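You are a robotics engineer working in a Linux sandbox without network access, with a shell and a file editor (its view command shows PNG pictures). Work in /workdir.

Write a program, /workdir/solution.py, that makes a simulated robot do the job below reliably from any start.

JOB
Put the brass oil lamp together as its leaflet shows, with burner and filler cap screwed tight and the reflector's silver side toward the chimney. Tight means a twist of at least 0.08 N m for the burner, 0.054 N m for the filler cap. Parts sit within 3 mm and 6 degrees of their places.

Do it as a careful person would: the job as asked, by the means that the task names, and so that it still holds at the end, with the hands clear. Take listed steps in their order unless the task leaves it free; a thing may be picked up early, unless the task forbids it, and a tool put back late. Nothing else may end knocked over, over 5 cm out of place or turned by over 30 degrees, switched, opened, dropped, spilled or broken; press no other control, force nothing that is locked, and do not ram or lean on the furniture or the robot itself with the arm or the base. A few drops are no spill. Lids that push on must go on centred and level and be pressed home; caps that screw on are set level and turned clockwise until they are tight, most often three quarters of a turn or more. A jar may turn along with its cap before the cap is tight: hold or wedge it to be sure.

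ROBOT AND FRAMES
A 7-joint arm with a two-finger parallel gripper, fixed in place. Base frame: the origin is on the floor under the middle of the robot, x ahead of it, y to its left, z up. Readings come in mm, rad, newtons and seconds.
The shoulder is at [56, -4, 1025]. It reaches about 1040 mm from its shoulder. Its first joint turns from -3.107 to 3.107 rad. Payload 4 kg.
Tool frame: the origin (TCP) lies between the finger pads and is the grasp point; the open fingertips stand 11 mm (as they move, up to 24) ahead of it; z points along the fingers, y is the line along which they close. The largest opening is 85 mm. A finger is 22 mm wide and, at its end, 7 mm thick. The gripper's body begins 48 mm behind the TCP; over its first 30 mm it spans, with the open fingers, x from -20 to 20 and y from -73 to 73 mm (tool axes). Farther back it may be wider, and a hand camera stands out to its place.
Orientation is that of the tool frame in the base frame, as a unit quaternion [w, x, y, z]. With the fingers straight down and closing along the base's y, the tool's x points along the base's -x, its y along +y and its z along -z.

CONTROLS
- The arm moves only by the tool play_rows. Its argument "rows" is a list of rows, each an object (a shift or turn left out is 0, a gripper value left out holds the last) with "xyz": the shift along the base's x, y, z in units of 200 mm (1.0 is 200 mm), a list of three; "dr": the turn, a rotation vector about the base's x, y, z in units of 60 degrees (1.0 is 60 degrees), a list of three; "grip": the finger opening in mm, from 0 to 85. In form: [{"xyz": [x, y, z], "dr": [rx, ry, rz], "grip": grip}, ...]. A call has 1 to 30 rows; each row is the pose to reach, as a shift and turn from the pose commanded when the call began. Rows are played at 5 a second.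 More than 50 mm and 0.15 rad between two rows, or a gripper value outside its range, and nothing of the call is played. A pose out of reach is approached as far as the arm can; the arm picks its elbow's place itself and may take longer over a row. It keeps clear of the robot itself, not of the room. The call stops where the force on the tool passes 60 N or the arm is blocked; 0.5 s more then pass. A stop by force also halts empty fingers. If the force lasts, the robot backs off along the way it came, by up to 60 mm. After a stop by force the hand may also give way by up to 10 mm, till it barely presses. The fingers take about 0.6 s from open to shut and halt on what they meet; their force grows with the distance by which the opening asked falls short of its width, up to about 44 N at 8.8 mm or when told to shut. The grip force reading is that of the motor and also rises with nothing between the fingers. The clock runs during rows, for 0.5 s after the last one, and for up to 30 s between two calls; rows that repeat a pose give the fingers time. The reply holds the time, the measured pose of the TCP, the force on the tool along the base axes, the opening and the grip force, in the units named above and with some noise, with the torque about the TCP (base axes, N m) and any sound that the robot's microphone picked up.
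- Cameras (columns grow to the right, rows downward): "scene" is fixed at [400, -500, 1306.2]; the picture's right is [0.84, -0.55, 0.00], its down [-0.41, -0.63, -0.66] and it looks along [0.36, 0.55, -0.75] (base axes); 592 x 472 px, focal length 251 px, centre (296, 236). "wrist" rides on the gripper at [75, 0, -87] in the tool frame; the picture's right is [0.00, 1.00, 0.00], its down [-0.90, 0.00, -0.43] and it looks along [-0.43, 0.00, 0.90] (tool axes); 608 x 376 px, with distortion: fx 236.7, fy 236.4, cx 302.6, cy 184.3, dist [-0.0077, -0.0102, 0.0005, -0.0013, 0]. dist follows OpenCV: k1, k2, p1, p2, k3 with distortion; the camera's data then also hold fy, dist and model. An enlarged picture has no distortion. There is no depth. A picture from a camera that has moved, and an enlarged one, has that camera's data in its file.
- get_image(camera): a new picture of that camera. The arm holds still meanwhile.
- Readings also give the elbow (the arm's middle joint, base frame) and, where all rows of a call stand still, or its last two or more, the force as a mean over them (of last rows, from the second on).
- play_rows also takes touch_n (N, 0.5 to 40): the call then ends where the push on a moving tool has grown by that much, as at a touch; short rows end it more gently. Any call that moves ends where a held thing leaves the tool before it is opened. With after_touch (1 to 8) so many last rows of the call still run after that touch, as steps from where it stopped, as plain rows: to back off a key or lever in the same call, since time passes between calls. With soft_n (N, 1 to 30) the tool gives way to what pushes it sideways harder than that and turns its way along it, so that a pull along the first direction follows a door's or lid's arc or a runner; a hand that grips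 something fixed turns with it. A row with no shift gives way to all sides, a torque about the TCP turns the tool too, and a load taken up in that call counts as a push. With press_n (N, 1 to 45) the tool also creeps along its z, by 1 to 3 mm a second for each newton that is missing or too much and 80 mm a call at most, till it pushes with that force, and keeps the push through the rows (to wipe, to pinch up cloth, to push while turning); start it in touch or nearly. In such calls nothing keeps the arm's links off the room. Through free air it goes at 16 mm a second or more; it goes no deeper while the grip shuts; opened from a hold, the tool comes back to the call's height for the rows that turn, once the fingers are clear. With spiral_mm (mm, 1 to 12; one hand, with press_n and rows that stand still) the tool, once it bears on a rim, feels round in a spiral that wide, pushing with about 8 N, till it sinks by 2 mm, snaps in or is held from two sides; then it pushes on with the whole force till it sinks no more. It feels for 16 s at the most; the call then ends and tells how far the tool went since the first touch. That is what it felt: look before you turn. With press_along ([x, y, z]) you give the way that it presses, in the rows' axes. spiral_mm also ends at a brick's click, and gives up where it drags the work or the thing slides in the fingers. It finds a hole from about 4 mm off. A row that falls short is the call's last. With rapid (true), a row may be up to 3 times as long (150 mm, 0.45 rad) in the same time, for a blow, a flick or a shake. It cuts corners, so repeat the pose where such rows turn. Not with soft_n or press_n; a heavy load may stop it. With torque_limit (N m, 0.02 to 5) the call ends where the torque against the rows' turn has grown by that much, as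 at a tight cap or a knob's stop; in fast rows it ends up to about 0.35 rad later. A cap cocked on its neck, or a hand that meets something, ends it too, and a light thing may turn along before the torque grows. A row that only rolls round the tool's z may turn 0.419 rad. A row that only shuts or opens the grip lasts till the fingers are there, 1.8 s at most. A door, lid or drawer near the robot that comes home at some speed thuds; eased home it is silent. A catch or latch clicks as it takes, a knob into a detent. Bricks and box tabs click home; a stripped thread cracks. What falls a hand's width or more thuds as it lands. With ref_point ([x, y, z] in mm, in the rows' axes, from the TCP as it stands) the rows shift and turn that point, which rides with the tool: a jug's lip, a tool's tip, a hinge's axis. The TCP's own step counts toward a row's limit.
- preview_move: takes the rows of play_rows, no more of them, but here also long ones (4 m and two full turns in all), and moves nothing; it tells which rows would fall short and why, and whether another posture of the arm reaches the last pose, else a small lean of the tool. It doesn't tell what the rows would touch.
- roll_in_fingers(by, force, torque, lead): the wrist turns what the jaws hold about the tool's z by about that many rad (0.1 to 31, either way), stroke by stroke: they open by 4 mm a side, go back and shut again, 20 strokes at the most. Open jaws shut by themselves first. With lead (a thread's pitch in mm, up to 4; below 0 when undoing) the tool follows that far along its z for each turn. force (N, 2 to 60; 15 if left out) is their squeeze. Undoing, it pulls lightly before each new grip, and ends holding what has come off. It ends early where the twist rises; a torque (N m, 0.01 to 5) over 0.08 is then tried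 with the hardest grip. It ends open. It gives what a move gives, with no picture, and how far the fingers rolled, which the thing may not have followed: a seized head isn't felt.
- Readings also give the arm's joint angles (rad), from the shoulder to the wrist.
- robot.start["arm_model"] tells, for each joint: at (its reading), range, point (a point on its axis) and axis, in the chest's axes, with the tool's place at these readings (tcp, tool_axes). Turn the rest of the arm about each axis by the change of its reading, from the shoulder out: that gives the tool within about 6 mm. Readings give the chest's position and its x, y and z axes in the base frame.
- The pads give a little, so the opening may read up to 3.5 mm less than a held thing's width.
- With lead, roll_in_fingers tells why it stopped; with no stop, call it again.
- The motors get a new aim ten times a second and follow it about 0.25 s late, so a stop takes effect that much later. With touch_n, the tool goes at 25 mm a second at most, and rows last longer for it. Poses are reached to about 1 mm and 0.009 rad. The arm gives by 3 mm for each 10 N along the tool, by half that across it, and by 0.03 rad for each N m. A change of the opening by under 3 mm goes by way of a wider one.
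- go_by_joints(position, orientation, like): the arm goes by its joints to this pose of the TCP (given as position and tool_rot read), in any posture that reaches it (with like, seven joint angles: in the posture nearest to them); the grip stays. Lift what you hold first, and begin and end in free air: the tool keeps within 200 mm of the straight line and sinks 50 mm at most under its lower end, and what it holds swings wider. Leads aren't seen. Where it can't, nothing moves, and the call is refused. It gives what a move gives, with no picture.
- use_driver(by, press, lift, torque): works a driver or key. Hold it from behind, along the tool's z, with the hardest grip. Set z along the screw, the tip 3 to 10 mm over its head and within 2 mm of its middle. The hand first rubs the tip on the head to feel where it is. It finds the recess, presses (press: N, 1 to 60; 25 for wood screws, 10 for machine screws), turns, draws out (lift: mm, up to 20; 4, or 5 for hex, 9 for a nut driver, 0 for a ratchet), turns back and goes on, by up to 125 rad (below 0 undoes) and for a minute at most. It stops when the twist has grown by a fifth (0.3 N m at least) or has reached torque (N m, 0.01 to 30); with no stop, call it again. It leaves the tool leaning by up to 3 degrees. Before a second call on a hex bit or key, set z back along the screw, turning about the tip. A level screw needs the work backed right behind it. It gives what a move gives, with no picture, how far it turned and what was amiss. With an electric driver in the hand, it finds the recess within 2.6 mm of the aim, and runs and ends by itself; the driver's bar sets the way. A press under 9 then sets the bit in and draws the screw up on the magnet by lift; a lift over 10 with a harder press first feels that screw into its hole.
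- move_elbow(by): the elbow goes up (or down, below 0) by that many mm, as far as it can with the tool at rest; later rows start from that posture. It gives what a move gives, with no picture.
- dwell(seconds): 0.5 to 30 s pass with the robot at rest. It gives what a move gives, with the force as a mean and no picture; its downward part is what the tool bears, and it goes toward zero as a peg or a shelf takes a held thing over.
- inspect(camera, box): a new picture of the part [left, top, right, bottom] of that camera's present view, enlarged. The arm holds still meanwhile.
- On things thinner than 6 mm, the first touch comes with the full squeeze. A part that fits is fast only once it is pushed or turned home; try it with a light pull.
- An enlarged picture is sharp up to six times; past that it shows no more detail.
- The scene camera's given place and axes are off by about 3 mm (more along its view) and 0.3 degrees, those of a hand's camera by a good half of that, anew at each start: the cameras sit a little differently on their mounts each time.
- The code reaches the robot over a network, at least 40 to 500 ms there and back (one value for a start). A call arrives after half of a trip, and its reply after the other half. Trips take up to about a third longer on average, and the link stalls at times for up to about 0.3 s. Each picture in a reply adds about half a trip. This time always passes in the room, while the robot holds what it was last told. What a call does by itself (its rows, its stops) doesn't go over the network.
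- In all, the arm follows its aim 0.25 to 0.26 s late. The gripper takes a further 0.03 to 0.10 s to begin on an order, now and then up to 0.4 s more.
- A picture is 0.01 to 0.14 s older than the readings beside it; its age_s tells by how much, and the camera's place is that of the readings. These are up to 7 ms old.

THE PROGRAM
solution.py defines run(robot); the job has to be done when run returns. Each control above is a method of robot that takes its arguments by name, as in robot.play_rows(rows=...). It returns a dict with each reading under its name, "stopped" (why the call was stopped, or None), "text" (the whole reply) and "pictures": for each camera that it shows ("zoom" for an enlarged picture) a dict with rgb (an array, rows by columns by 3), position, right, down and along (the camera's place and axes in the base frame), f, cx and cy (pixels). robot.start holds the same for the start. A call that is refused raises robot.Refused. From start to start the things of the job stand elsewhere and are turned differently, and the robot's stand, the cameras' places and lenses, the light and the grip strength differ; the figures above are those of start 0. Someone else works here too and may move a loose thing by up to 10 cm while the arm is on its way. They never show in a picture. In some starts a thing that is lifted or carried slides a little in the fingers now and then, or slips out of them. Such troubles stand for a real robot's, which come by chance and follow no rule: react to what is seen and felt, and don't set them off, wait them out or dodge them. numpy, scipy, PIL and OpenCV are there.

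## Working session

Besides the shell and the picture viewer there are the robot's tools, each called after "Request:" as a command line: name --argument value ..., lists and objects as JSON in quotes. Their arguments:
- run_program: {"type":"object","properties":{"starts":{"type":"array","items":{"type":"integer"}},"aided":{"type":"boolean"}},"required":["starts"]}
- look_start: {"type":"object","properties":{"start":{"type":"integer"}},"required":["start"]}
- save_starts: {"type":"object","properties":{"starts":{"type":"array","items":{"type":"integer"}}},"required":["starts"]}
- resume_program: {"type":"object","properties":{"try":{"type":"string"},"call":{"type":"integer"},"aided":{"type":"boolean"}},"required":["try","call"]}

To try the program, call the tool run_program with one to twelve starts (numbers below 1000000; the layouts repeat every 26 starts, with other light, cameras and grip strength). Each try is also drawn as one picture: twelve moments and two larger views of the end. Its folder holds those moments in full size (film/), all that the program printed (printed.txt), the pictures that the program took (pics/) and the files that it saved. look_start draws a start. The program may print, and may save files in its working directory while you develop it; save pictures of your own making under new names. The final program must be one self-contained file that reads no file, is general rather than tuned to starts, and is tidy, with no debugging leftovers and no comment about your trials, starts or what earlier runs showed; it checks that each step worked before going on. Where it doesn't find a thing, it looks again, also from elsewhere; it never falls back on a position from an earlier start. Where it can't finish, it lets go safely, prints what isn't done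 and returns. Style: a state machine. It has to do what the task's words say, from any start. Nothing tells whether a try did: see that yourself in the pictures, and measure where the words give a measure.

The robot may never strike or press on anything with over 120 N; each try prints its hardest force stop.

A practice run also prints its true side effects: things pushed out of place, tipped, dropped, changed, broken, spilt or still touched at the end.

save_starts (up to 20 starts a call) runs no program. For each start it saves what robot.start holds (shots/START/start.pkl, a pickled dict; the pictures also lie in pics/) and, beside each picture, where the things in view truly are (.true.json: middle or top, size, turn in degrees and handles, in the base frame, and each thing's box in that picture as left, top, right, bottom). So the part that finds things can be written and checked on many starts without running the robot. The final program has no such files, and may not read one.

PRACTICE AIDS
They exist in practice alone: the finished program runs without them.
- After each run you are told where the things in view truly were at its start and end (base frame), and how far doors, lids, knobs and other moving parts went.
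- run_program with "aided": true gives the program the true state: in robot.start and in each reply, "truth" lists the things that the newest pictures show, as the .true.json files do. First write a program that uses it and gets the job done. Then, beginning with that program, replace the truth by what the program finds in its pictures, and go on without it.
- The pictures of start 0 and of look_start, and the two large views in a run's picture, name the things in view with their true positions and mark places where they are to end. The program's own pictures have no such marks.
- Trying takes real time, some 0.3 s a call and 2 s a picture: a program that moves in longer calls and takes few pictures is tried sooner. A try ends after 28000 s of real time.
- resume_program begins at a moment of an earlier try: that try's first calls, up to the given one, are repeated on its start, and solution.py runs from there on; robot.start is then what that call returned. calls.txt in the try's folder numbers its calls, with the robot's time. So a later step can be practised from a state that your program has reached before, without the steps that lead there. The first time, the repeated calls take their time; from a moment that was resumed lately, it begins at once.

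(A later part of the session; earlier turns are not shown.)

Request:
run_program --starts '[53,54,58,59,64,66,71,73,76,78,81,82]'

```text
start 53: the program ran to its end; ended at 686 s after 305 calls; force stops 0; side effects: none; picture: runs/042_start53/film.png
truly, at the start (base frame, mm): lamp base middle [636.0, -9.0, 777.0], turned -87.0 degrees; round wick middle [643.0, 147.0, 767.0], turned -96.0 degrees; flame dome middle [484.0, -236.0, 757.0], turned 66.0 degrees; round reflector middle [693.0, 142.0, 803.0], turned -96.0 degrees; glass chimney middle [692.0, -127.0, 822.0], turned -95.0 degrees; filler cap middle [594.0, -225.0, 747.0], turned 46.0 degrees; burner middle [484.0, -18.0, 762.0], turned 108.0 degrees; lamp parts block middle [638.0, 148.0, 751.0], turned -96.0 degrees
truly, at the end (base frame, mm): lamp base middle [637.0, -9.0, 777.0], turned -87.0 degrees; round wick middle [637.0, -9.0, 832.0], turned 101.0 degrees; flame dome middle [638.0, -9.0, 844.0], turned 99.0 degrees; round reflector middle [678.0, -6.0, 855.0], turned -87.0 degrees; glass chimney middle [638.0, -9.0, 910.0], turned -118.0 degrees; filler cap middle [623.0, 31.0, 803.0], turned -149.0 degrees; burner middle [637.0, -9.0, 820.0], turned 63.0 degrees; lamp parts block middle [638.0, 148.0, 751.0], turned -96.0 degrees; oil lamp leaflet middle [943.0, 14.0, 873.0], turned -98.0 degrees
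truly, parts that move: brown mailer left inner wall turns from 90 (shut) to 0 (open) degrees: -0 at the start, -0 to -0 on the way, -0 at the end; brown mailer left wall top turns from 90 (shut) to 0 (open) degrees: -0 at the start, -0 to -0 on the way, -0 at the end; brown mailer left outer wall turns from 90 (shut) to 0 (open) degrees: -0 at the start, -0 to -0 on the way, -0 at the end; brown mailer left back ear turns from 90 (shut) to 0 (open) degrees: 0 at the start, 0 to 0 on the way, 0 at the end; brown mailer left front ear turns from 90 (shut) to 0 (open) degrees: -0 at the start, -0 to -0 on the way, -0 at the end; brown mailer left lid wing turns from 90 (shut) to 0 (open) degrees: 0 at the start, 0 to 0 on the way, 0 at the end; brown mailer back wall turns from 90 (shut) to 0 (open) degrees: -0 at the start, -0 to -0 on the way, -0 at the end; brown mailer front wall turns from 90 (shut) to 0 (open) degrees: 0 at the start, 0 to 0 on the way, 0 at the end
SLID reflector [-0. -0.  5.]
SLID chimney [ 0. -1. 29.]
SLID chimney [-4.  0. -0.]
The lamp is assembled.
real 1328 s, cpu 128 calls 305

start 54: the program ran to its end; ended at 863 s after 342 calls; force stops 0; side effects: none; picture: runs/042_start54/film.png
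truly, at the start (base frame, mm): lamp base middle [674.0, -223.0, 777.0], turned -130.0 degrees; round wick middle [652.0, 57.0, 767.0], turned -93.0 degrees; flame dome middle [633.0, -93.0, 757.0], turned -78.0 degrees; round reflector middle [703.0, 54.0, 803.0], turned -93.0 degrees; glass chimney middle [524.0, -257.0, 822.0], turned 111.0 degrees; filler cap middle [492.0, -45.0, 747.0], turned 110.0 degrees; burner middle [542.0, -65.0, 762.0], turned 146.0 degrees; lamp parts block middle [647.0, 57.0, 751.0], turned -93.0 degrees
truly, at the end (base frame, mm): lamp base middle [661.0, -217.0, 777.0], turned -130.0 degrees; round wick middle [661.0, -217.0, 832.0], turned 76.0 degrees; flame dome middle [661.0, -216.0, 844.0], turned -103.0 degrees; round reflector middle [692.0, -244.0, 855.0], turned -130.0 degrees; glass chimney middle [661.0, -217.0, 910.0], turned 156.0 degrees; filler cap middle [677.0, -179.0, 803.0], turned -141.0 degrees; burner middle [661.0, -217.0, 820.0], turned 77.0 degrees; painted rose tin middle [690.0, -395.0, 751.0], turned 0.0 degrees; oil lamp leaflet middle [903.0, -63.0, 873.0], turned -81.0 degrees; lamp parts block middle [647.0, 57.0, 751.0], turned -93.0 degrees
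truly, parts that move: brown mailer left inner wall turns from 90 (shut) to 0 (open) degrees: -0 at the start, -0 to -0 on the way, -0 at the end; brown mailer left wall top turns from 90 (shut) to 0 (open) degrees: -0 at the start, -0 to -0 on the way, -0 at the end; brown mailer left outer wall turns from 90 (shut) to 0 (open) degrees: -0 at the start, -0 to -0 on the way, -0 at the end; brown mailer left back ear turns from 90 (shut) to 0 (open) degrees: 0 at the start, 0 to 0 on the way, 0 at the end; brown mailer left front ear turns from 90 (shut) to 0 (open) degrees: -0 at the start, -0 to -0 on the way, -0 at the end; brown mailer left lid wing turns from 90 (shut) to 0 (open) degrees: 0 at the start, 0 to 0 on the way, 0 at the end; brown mailer front wall turns from 90 (shut) to 0 (open) degrees: 0 at the start, 0 to 0 on the way, 0 at the end
RECOVER cap the cap slipped out of the fingers
DRAWN [ 661. -217.  740.]
SLID reflector [-1. -1.  7.]
The lamp is assembled.
real 1541 s, cpu 174 calls 342

start 58: the program ran to its end; ended at 726 s after 324 calls; force stops 0; side effects: none; picture: runs/042_start58/film.png
truly, at the start (base frame, mm): lamp base middle [619.0, -30.0, 777.0], turned -167.0 degrees; round wick middle [624.0, 118.0, 767.0], turned -102.0 degrees; flame dome middle [731.0, 10.0, 757.0], turned -93.0 degrees; round reflector middle [673.0, 108.0, 803.0], turned -102.0 degrees; glass chimney middle [754.0, -170.0, 822.0], turned 61.0 degrees; filler cap middle [552.0, -237.0, 747.0], turned 28.0 degrees; burner middle [779.0, -71.0, 762.0], turned 23.0 degrees; lamp parts block middle [619.0, 119.0, 751.0], turned -102.0 degrees
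truly, at the end (base frame, mm): lamp base middle [621.0, -29.0, 777.0], turned -169.0 degrees; round wick middle [620.0, -29.0, 832.0], turned 104.0 degrees; flame dome middle [620.0, -29.0, 844.0], turned -98.0 degrees; round reflector middle [629.0, -70.0, 855.0], turned -169.0 degrees; glass chimney middle [621.0, -28.0, 910.0], turned 72.0 degrees; filler cap middle [658.0, -10.0, 803.0], turned 131.0 degrees; burner middle [621.0, -29.0, 820.0], turned 169.0 degrees; lamp parts block middle [618.0, 119.0, 751.0], turned -102.0 degrees; oil lamp leaflet middle [962.0, -117.0, 873.0], turned -100.0 degrees
truly, parts that move: brown mailer left inner wall turns from 90 (shut) to 0 (open) degrees: -0 at the start, -0 to -0 on the way, -0 at the end; brown mailer left wall top turns from 90 (shut) to 0 (open) degrees: -0 at the start, -0 to -0 on the way, -0 at the end; brown mailer left outer wall turns from 90 (shut) to 0 (open) degrees: -0 at the start, -0 to -0 on the way, -0 at the end; brown mailer left front ear turns from 90 (shut) to 0 (open) degrees: -0 at the start, -0 to -0 on the way, -0 at the end; brown mailer left back ear turns from 90 (shut) to 0 (open) degrees: 0 at the start, 0 to 0 on the way, 0 at the end; brown mailer left lid wing turns from 90 (shut) to 0 (open) degrees: 0 at the start, 0 to 0 on the way, 0 at the end; brown mailer front wall turns from 90 (shut) to 0 (open) degrees: 0 at the start, 0 to 0 on the way, 0 at the end
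The lamp is assembled.
real 1328 s, cpu 124 calls 324

start 59: the program ran to its end; ended at 687 s after 307 calls; force stops 0; side effects: none; picture: runs/042_start59/film.png
truly, at the start (base frame, mm): lamp base middle [643.0, -183.0, 777.0], turned -149.0 degrees; round wick middle [618.0, 106.0, 767.0], turned -106.0 degrees; flame dome middle [610.0, -29.0, 757.0], turned 100.0 degrees; round reflector middle [667.0, 93.0, 803.0], turned -106.0 degrees; glass chimney middle [447.0, -65.0, 822.0], turned 82.0 degrees; filler cap middle [523.0, -64.0, 747.0], turned 11.0 degrees; burner middle [537.0, 51.0, 760.0], turned -79.0 degrees; brown mailer left inner wall middle [530.0, -494.0, 741.0], turned to -0.0 degrees (shut 90.0, open 0.0)
truly, at the end (base frame, mm): lamp base middle [643.0, -182.0, 777.0], turned -153.0 degrees; round wick middle [644.0, -182.0, 832.0], turned 84.0 degrees; flame dome middle [643.0, -182.0, 844.0], turned 83.0 degrees; round reflector middle [662.0, -219.0, 855.0], turned -153.0 degrees; glass chimney middle [643.0, -181.0, 910.0], turned 94.0 degrees; filler cap middle [674.0, -153.0, 803.0], turned 51.0 degrees; burner middle [643.0, -182.0, 820.0], turned -77.0 degrees; oil lamp leaflet middle [900.0, -31.0, 873.0], turned -92.0 degrees; painted rose tin middle [640.0, -395.0, 751.0], turned 0.0 degrees
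truly, parts that move: brown mailer left inner wall turns from 90 (shut) to 0 (open) degrees: -0 at the start, -0 to -0 on the way, -0 at the end; brown mailer left wall top turns from 90 (shut) to 0 (open) degrees: -0 at the start, -0 to -0 on the way, -0 at the end; brown mailer left back ear turns from 90 (shut) to 0 (open) degrees: 0 at the start, 0 to 0 on the way, 0 at the end; brown mailer left outer wall turns from 90 (shut) to 0 (open) degrees: -0 at the start, -0 to -0 on the way, -0 at the end; brown mailer left lid wing turns from 90 (shut) to 0 (open) degrees: 0 at the start, 0 to 0 on the way, 0 at the end; brown mailer left front ear turns from 90 (shut) to 0 (open) degrees: -0 at the start, -0 to -0 on the way, -0 at the end; blender drive turns from 0 (shut) to 180 (open) degrees: -0 at the start, -0 to -0 on the way, -0 at the end; brown mailer front wall turns from 90 (shut) to 0 (open) degrees: 0 at the start, 0 to 0 on the way, 0 at the end
The lamp is assembled.
real 1331 s, cpu 147 calls 307

start 64: the program ran to its end; ended at 825 s after 338 calls; force stops 0; side effects: none; picture: runs/042_start64/film.png
truly, at the start (base frame, mm): lamp base middle [690.0, -125.0, 777.0], turned -177.0 degrees; round wick middle [553.0, 18.0, 767.0], turned -101.0 degrees; flame dome middle [548.0, -200.0, 757.0], turned 154.0 degrees; round reflector middle [602.0, 8.0, 803.0], turned -101.0 degrees; glass chimney middle [593.0, -403.0, 822.0], turned -137.0 degrees; filler cap middle [617.0, -228.0, 747.0], turned -14.0 degrees; burner middle [699.0, 41.0, 762.0], turned 90.0 degrees; painted rose tin middle [690.0, -495.0, 751.0], turned 0.0 degrees
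truly, at the end (base frame, mm): lamp base middle [692.0, -125.0, 777.0], turned -178.0 degrees; round wick middle [693.0, -124.0, 832.0], turned 97.0 degrees; flame dome middle [693.0, -125.0, 844.0], turned 152.0 degrees; round reflector middle [694.0, -166.0, 855.0], turned -178.0 degrees; glass chimney middle [692.0, -124.0, 910.0], turned -118.0 degrees; filler cap middle [732.0, -111.0, 803.0], turned 148.0 degrees; burner middle [692.0, -125.0, 820.0], turned -100.0 degrees; oil lamp leaflet middle [919.0, -205.0, 873.0], turned -104.0 degrees; lamp parts block middle [546.0, 19.0, 751.0], turned -101.0 degrees
truly, parts that move: brown mailer left inner wall turns from 90 (shut) to 0 (open) degrees: -0 at the start, -0 to -0 on the way, -0 at the end; brown mailer left wall top turns from 90 (shut) to 0 (open) degrees: -0 at the start, -0 to -0 on the way, -0 at the end; brown mailer left front ear turns from 90 (shut) to 0 (open) degrees: -0 at the start, -0 to -0 on the way, -0 at the end; brown mailer left outer wall turns from 90 (shut) to 0 (open) degrees: -0 at the start, -0 to -0 on the way, -0 at the end; brown mailer left back ear turns from 90 (shut) to 0 (open) degrees: 0 at the start, 0 to 0 on the way, 0 at the end; brown mailer left lid wing turns from 90 (shut) to 0 (open) degrees: 0 at the start, 0 to 0 on the way, 0 at the end; brown mailer back wall turns from 90 (shut) to 0 (open) degrees: -0 at the start, -0 to -0 on the way, -0 at the end
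TROUBLE LOCATE the burner is not where it was -> SURVEY
SLID chimney [-3. -0. 28.]
The lamp is assembled.
real 1478 s, cpu 169 calls 338

start 66: the program ran to its end; ended at 758 s after 328 calls; force stops 0; side effects: none; picture: runs/042_start66/film.png
truly, at the start (base frame, mm): lamp base middle [718.0, 12.0, 777.0], turned -152.0 degrees; round wick middle [680.0, 194.0, 767.0], turned -119.0 degrees; flame dome middle [594.0, -222.0, 757.0], turned -128.0 degrees; round reflector middle [724.0, 170.0, 803.0], turned -119.0 degrees; glass chimney middle [560.0, -59.0, 822.0], turned -162.0 degrees; filler cap middle [661.0, -277.0, 747.0], turned 169.0 degrees; burner middle [573.0, 175.0, 762.0], turned -172.0 degrees; brown mailer left front ear middle [561.0, -455.0, 741.0], turned to -0.0 degrees (shut 90.0, open 0.0); brown mailer left inner wall middle [630.0, -394.0, 741.0], turned to -0.0 degrees (shut 90.0, open 0.0); brown mailer left wall top middle [630.0, -420.0, 741.0], turned to -0.0 degrees (shut 90.0, open 0.0); brown mailer left outer wall middle [630.0, -447.0, 741.0], turned to -0.0 degrees (shut 90.0, open 0.0); painted rose tin middle [740.0, -295.0, 751.0], turned 0.0 degrees; brown mailer front wall middle [560.0, -550.0, 741.0], turned to 0.0 degrees (shut 90.0, open 0.0); brown mailer left back ear middle [699.0, -455.0, 741.0], turned to 0.0 degrees (shut 90.0, open 0.0); brown mailer middle [630.0, -550.0, 741.0], turned -90.0 degrees
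truly, at the end (base frame, mm): lamp base middle [719.0, 13.0, 777.0], turned -154.0 degrees; round wick middle [719.0, 13.0, 832.0], turned 103.0 degrees; flame dome middle [719.0, 13.0, 844.0], turned -102.0 degrees; round reflector middle [738.0, -26.0, 855.0], turned -154.0 degrees; glass chimney middle [719.0, 13.0, 910.0], turned -165.0 degrees; filler cap middle [749.0, 42.0, 803.0], turned -74.0 degrees; burner middle [719.0, 13.0, 820.0], turned 67.0 degrees; lamp parts block middle [674.0, 197.0, 751.0], turned -119.0 degrees; oil lamp leaflet middle [982.0, 55.0, 873.0], turned -99.0 degrees
truly, parts that move: brown mailer left front ear turns from 90 (shut) to 0 (open) degrees: -0 at the start, -0 to -0 on the way, -0 at the end; brown mailer left inner wall turns from 90 (shut) to 0 (open) degrees: -0 at the start, -0 to -0 on the way, -0 at the end; brown mailer left wall top turns from 90 (shut) to 0 (open) degrees: -0 at the start, -0 to -0 on the way, -0 at the end; brown mailer left outer wall turns from 90 (shut) to 0 (open) degrees: -0 at the start, -0 to -0 on the way, -0 at the end; brown mailer front wall turns from 90 (shut) to 0 (open) degrees: 0 at the start, 0 to 0 on the way, 0 at the end; brown mailer left back ear turns from 90 (shut) to 0 (open) degrees: 0 at the start, 0 to 0 on the way, 0 at the end; brown mailer left lid wing turns from 90 (shut) to 0 (open) degrees: 0 at the start, 0 to 0 on the way, 0 at the end; brown mailer back wall turns from 90 (shut) to 0 (open) degrees: -0 at the start, -0 to -0 on the way, -0 at the end
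TROUBLE LOCATE the burner is not where it was -> SURVEY
The lamp is assembled.
real 1381 s, cpu 159 calls 328

start 71: the program ran to its end; ended at 790 s after 343 calls; force stops 0; side effects: none; picture: runs/042_start71/film.png
truly, at the start (base frame, mm): lamp base middle [517.0, -134.0, 777.0], turned 178.0 degrees; round wick middle [538.0, 72.0, 767.0], turned -97.0 degrees; flame dome middle [541.0, -24.0, 757.0], turned 143.0 degrees; round reflector middle [588.0, 66.0, 803.0], turned -97.0 degrees; glass chimney middle [646.0, -201.0, 822.0], turned -68.0 degrees; filler cap middle [512.0, -387.0, 747.0], turned 93.0 degrees; burner middle [686.0, -79.0, 762.0], turned -149.0 degrees
truly, at the end (base frame, mm): lamp base middle [518.0, -134.0, 777.0], turned 178.0 degrees; round wick middle [518.0, -134.0, 832.0], turned 81.0 degrees; flame dome middle [518.0, -134.0, 844.0], turned -160.0 degrees; round reflector middle [516.0, -175.0, 855.0], turned 178.0 degrees; glass chimney middle [518.0, -134.0, 910.0], turned -62.0 degrees; filler cap middle [558.0, -124.0, 803.0], turned -68.0 degrees; burner middle [518.0, -134.0, 820.0], turned 70.0 degrees; lamp parts block middle [532.0, 72.0, 751.0], turned -97.0 degrees
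truly, parts that move: brown mailer left inner wall turns from 90 (shut) to 0 (open) degrees: -0 at the start, -0 to -0 on the way, -0 at the end; brown mailer left wall top turns from 90 (shut) to 0 (open) degrees: -0 at the start, -0 to -0 on the way, -0 at the end; brown mailer left outer wall turns from 90 (shut) to 0 (open) degrees: -0 at the start, -0 to -0 on the way, -0 at the end; brown mailer left front ear turns from 90 (shut) to 0 (open) degrees: -0 at the start, -0 to -0 on the way, -0 at the end; brown mailer left back ear turns from 90 (shut) to 0 (open) degrees: 0 at the start, 0 to 0 on the way, 0 at the end; brown mailer left lid wing turns from 90 (shut) to 0 (open) degrees: 0 at the start, 0 to 0 on the way, 0 at the end; brown mailer front wall turns from 90 (shut) to 0 (open) degrees: 0 at the start, 0 to 0 on the way, 0 at the end
SLID reflector [ 0. -0.  7.]
RECOVER chimney the chimney slipped out of the fingers
The lamp is assembled.
real 1530 s, cpu 184 calls 343

start 73: the program ran to its end; ended at 725 s after 326 calls; force stops 0; side effects: none; picture: runs/042_start73/film.png
truly, at the start (base frame, mm): lamp base middle [640.0, -193.0, 777.0], turned -4.0 degrees; round wick middle [584.0, -44.0, 767.0], turned -104.0 degrees; flame dome middle [499.0, -370.0, 757.0], turned 136.0 degrees; round reflector middle [633.0, -56.0, 803.0], turned -104.0 degrees; glass chimney middle [517.0, -282.0, 822.0], turned -54.0 degrees; filler cap middle [710.0, -30.0, 747.0], turned -75.0 degrees; burner middle [484.0, -153.0, 762.0], turned -2.0 degrees
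truly, at the end (base frame, mm): lamp base middle [642.0, -194.0, 777.0], turned -4.0 degrees; round wick middle [641.0, -194.0, 832.0], turned 87.0 degrees; flame dome middle [641.0, -193.0, 844.0], turned 177.0 degrees; round reflector middle [645.0, -153.0, 855.0], turned -4.0 degrees; glass chimney middle [641.0, -194.0, 910.0], turned -59.0 degrees; filler cap middle [601.0, -202.0, 803.0], turned -168.0 degrees; burner middle [642.0, -194.0, 820.0], turned -126.0 degrees; oil lamp leaflet middle [888.0, -185.0, 873.0], turned -77.0 degrees; lamp parts block middle [579.0, -42.0, 751.0], turned -104.0 degrees
truly, parts that move: brown mailer left inner wall turns from 90 (shut) to 0 (open) degrees: -0 at the start, -0 to -0 on the way, -0 at the end; brown mailer left wall top turns from 90 (shut) to 0 (open) degrees: -0 at the start, -0 to -0 on the way, -0 at the end; brown mailer left front ear turns from 90 (shut) to 0 (open) degrees: -0 at the start, -0 to -0 on the way, -0 at the end; brown mailer left outer wall turns from 90 (shut) to 0 (open) degrees: -0 at the start, -0 to -0 on the way, -0 at the end; brown mailer left back ear turns from 90 (shut) to 0 (open) degrees: 0 at the start, 0 to 0 on the way, 0 at the end; brown mailer left lid wing turns from 90 (shut) to 0 (open) degrees: 0 at the start, 0 to 0 on the way, 0 at the end; brown mailer front wall turns from 90 (shut) to 0 (open) degrees: 0 at the start, 0 to 0 on the way, 0 at the end
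The lamp is assembled.
real 1443 s, cpu 154 calls 326

start 76: the program ran to its end; ended at 713 s after 302 calls; force stops 0; side effects: none; picture: runs/042_start76/film.png
truly, at the start (base frame, mm): lamp base middle [642.0, -140.0, 777.0], turned 99.0 degrees; round wick middle [571.0, 102.0, 767.0], turned -88.0 degrees; flame dome middle [637.0, -30.0, 757.0], turned -150.0 degrees; round reflector middle [622.0, 104.0, 803.0], turned -88.0 degrees; glass chimney middle [502.0, -368.0, 822.0], turned 150.0 degrees; filler cap middle [599.0, -298.0, 747.0], turned 70.0 degrees; burner middle [482.0, -228.0, 762.0], turned -154.0 degrees; lamp parts block middle [566.0, 101.0, 751.0], turned -88.0 degrees
truly, at the end (base frame, mm): lamp base middle [642.0, -141.0, 777.0], turned 99.0 degrees; round wick middle [642.0, -141.0, 832.0], turned 82.0 degrees; flame dome middle [642.0, -141.0, 844.0], turned -97.0 degrees; round reflector middle [601.0, -147.0, 855.0], turned 99.0 degrees; glass chimney middle [641.0, -141.0, 910.0], turned -171.0 degrees; filler cap middle [660.0, -179.0, 803.0], turned -136.0 degrees; burner middle [642.0, -141.0, 820.0], turned 178.0 degrees; oil lamp leaflet middle [892.0, -106.0, 873.0], turned -87.0 degrees; lamp parts block middle [566.0, 101.0, 751.0], turned -87.0 degrees; painted rose tin middle [690.0, -395.0, 751.0], turned 0.0 degrees
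truly, parts that move: brown mailer left inner wall turns from 90 (shut) to 0 (open) degrees: -0 at the start, -0 to -0 on the way, -0 at the end; brown mailer left wall top turns from 90 (shut) to 0 (open) degrees: -0 at the start, -0 to -0 on the way, -0 at the end; brown mailer left outer wall turns from 90 (shut) to 0 (open) degrees: -0 at the start, -0 to -0 on the way, -0 at the end; brown mailer left back ear turns from 90 (shut) to 0 (open) degrees: 0 at the start, 0 to 0 on the way, 0 at the end; brown mailer left front ear turns from 90 (shut) to 0 (open) degrees: -0 at the start, -0 to -0 on the way, -0 at the end; brown mailer left lid wing turns from 90 (shut) to 0 (open) degrees: 0 at the start, 0 to 0 on the way, 0 at the end; brown mailer front wall turns from 90 (shut) to 0 (open) degrees: 0 at the start, 0 to 0 on the way, 0 at the end
SLID reflector [-1. -0.  4.]
SLID chimney [1. 0. 5.]
The lamp is assembled.
real 1325 s, cpu 121 calls 302

start 78: the program ran to its end; ended at 819 s after 367 calls; force stops 0; side effects: none; picture: runs/042_start78/film.png
truly, at the start (base frame, mm): lamp base middle [659.0, -172.0, 777.0], turned -73.0 degrees; round wick middle [630.0, 27.0, 767.0], turned -94.0 degrees; flame dome middle [583.0, -472.0, 757.0], turned 56.0 degrees; round reflector middle [680.0, 23.0, 803.0], turned -94.0 degrees; glass chimney middle [641.0, -304.0, 822.0], turned -102.0 degrees; filler cap middle [661.0, -369.0, 747.0], turned -9.0 degrees; burner middle [565.0, 31.0, 775.0], turned -94.0 degrees
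truly, at the end (base frame, mm): lamp base middle [659.0, -172.0, 777.0], turned -74.0 degrees; round wick middle [659.0, -172.0, 832.0], turned 87.0 degrees; flame dome middle [660.0, -171.0, 844.0], turned 88.0 degrees; round reflector middle [699.0, -160.0, 855.0], turned -74.0 degrees; glass chimney middle [660.0, -172.0, 910.0], turned -102.0 degrees; filler cap middle [637.0, -137.0, 803.0], turned -16.0 degrees; burner middle [659.0, -172.0, 820.0], turned -152.0 degrees; lamp parts block middle [623.0, 27.0, 751.0], turned -94.0 degrees; oil lamp leaflet middle [939.0, -235.0, 873.0], turned -93.0 degrees
truly, parts that move: brown mailer left inner wall turns from 90 (shut) to 0 (open) degrees: -0 at the start, -0 to -0 on the way, -0 at the end; brown mailer left wall top turns from 90 (shut) to 0 (open) degrees: -0 at the start, -0 to -0 on the way, -0 at the end; brown mailer left front ear turns from 90 (shut) to 0 (open) degrees: -0 at the start, -0 to -0 on the way, -0 at the end; brown mailer left outer wall turns from 90 (shut) to 0 (open) degrees: -0 at the start, -0 to -0 on the way, -0 at the end; brown mailer left back ear turns from 90 (shut) to 0 (open) degrees: 0 at the start, 0 to 0 on the way, 0 at the end; brown mailer left lid wing turns from 90 (shut) to 0 (open) degrees: 0 at the start, 0 to 0 on the way, 0 at the end; brown mailer front wall turns from 90 (shut) to 0 (open) degrees: 0 at the start, 0 to 0 on the way, 0 at the end; brown mailer right front ear turns from 90 (shut) to 0 (open) degrees: -0 at the start, -0 to -0 on the way, -0 at the end
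TROUBLE PICK the cap moved as the hand came down -> LOCATE
TROUBLE LOCATE the cap is not where it was -> SURVEY
SLID reflector [ 0. -1.  6.]
RECOVER reflector the reflector did not go in
SLID reflector [-1. -1.  8.]
The lamp is assembled.
real 1506 s, cpu 176 calls 367

start 81: the program ran to its end; ended at 764 s after 290 calls; force stops 0; side effects: oil lamp burner on the floor; picture: runs/042_start81/film.png
truly, at the start (base frame, mm): lamp base middle [708.0, -51.0, 777.0], turned -89.0 degrees; round wick middle [579.0, 90.0, 767.0], turned -101.0 degrees; flame dome middle [589.0, -12.0, 757.0], turned 73.0 degrees; round reflector middle [628.0, 81.0, 803.0], turned -101.0 degrees; glass chimney middle [666.0, -221.0, 822.0], turned -124.0 degrees; filler cap middle [666.0, -335.0, 747.0], turned 112.0 degrees; burner middle [731.0, 67.0, 762.0], turned -95.0 degrees
truly, at the end (base frame, mm): lamp base middle [708.0, -51.0, 777.0], turned -89.0 degrees; round wick middle [579.0, 90.0, 767.0], turned -101.0 degrees; flame dome middle [589.0, -12.0, 757.0], turned 73.0 degrees; round reflector middle [628.0, 81.0, 803.0], turned -101.0 degrees; glass chimney middle [666.0, -221.0, 822.0], turned -124.0 degrees; filler cap middle [696.0, -11.0, 803.0], turned -42.0 degrees; lamp parts block middle [574.0, 91.0, 751.0], turned -101.0 degrees
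truly, parts that move: brown mailer left inner wall turns from 90 (shut) to 0 (open) degrees: -0 at the start, -0 to -0 on the way, -0 at the end; brown mailer left outer wall turns from 90 (shut) to 0 (open) degrees: -0 at the start, -0 to -0 on the way, -0 at the end; brown mailer left back ear turns from 90 (shut) to 0 (open) degrees: 0 at the start, 0 to 0 on the way, 0 at the end; brown mailer left front ear turns from 90 (shut) to 0 (open) degrees: -0 at the start, -0 to -0 on the way, -0 at the end; brown mailer left lid wing turns from 90 (shut) to 0 (open) degrees: 0 at the start, 0 to 0 on the way, 0 at the end; brown mailer left wall top turns from 90 (shut) to 0 (open) degrees: -0 at the start, -0 to -0 on the way, -0 at the end; brown mailer front wall turns from 90 (shut) to 0 (open) degrees: 0 at the start, 0 to 0 on the way, 0 at the end; brown mailer back wall turns from 90 (shut) to 0 (open) degrees: -0 at the start, -0 to -0 on the way, -0 at the end
RECOVER burner the burner slipped out of the fingers
RECOVER burner the burner was not found
RECOVER burner the burner was not found
Not done: burner, wick, dome, reflector, chimney (the burner was not found).
real 2278 s, cpu 1084 calls 290

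start 82: the program ran to its end; ended at 801 s after 315 calls; force stops 0; side effects: none; picture: runs/042_start82/film.png
truly, at the start (base frame, mm): lamp base middle [678.0, -66.0, 777.0], turned 12.0 degrees; round wick middle [610.0, 118.0, 767.0], turned -68.0 degrees; flame dome middle [563.0, -25.0, 757.0], turned 86.0 degrees; round reflector middle [657.0, 137.0, 803.0], turned -68.0 degrees; glass chimney middle [593.0, -203.0, 822.0], turned -132.0 degrees; filler cap middle [480.0, -344.0, 747.0], turned 77.0 degrees; burner middle [493.0, -175.0, 762.0], turned 89.0 degrees; lamp parts block middle [605.0, 116.0, 751.0], turned -68.0 degrees; oil lamp leaflet middle [894.0, -114.0, 873.0], turned -82.0 degrees
truly, at the end (base frame, mm): lamp base middle [679.0, -66.0, 777.0], turned 12.0 degrees; round wick middle [680.0, -66.0, 832.0], turned 78.0 degrees; flame dome middle [679.0, -66.0, 844.0], turned 76.0 degrees; round reflector middle [671.0, -26.0, 855.0], turned 12.0 degrees; glass chimney middle [680.0, -66.0, 910.0], turned -136.0 degrees; filler cap middle [643.0, -86.0, 803.0], turned -180.0 degrees; burner middle [679.0, -66.0, 820.0], turned 21.0 degrees; oil lamp leaflet middle [894.0, -114.0, 873.0], turned -82.0 degrees; lamp parts block middle [603.0, 115.0, 751.0], turned -68.0 degrees; painted rose tin middle [690.0, -345.0, 751.0], turned 0.0 degrees
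truly, parts that move: brown mailer left inner wall turns from 90 (shut) to 0 (open) degrees: -0 at the start, -0 to -0 on the way, -0 at the end; brown mailer left wall top turns from 90 (shut) to 0 (open) degrees: -0 at the start, -0 to -0 on the way, -0 at the end; brown mailer left outer wall turns from 90 (shut) to 0 (open) degrees: -0 at the start, -0 to -0 on the way, -0 at the end; brown mailer left back ear turns from 90 (shut) to 0 (open) degrees: 0 at the start, 0 to 0 on the way, 0 at the end; brown mailer left front ear turns from 90 (shut) to 0 (open) degrees: -0 at the start, -0 to -0 on the way, -0 at the end; brown mailer left lid wing turns from 90 (shut) to 0 (open) degrees: 0 at the start, 0 to 0 on the way, 0 at the end; brown mailer front wall turns from 90 (shut) to 0 (open) degrees: 0 at the start, 0 to 0 on the way, 0 at the end
The lamp is assembled.
real 1451 s, cpu 128 calls 315
```

```bash
cd /workdir && ls && wc -l src/* && ls runs | tail -15 && cat runs/042_start81/printed.txt | head -60
```

```text
__pycache__
build.sh
dev
keep
m.png
m2.png
mont.py
pics
runs
shots
show.sh
solution.py
src
start0
  151 src/p1_geom.py
  139 src/p2_plan.py
  185 src/p3_arm.py
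  283 src/p4_sight.py
  231 src/p5_find.py
  200 src/p6_eyes.py
  197 src/p7_grasp.py
  337 src/p8_job.py
 1723 total
039_start63
040_start55
041_start52
042_start53
042_start54
042_start58
042_start59
042_start64
042_start66
042_start71
042_start73
042_start76
042_start78
042_start81
042_start82
RECOVER burner the burner slipped out of the fingers
RECOVER burner the burner was not found
RECOVER burner the burner was not found
Not done: burner, wick, dome, reflector, chimney (the burner was not found).
real 2278 s, cpu 1084 calls 290
```

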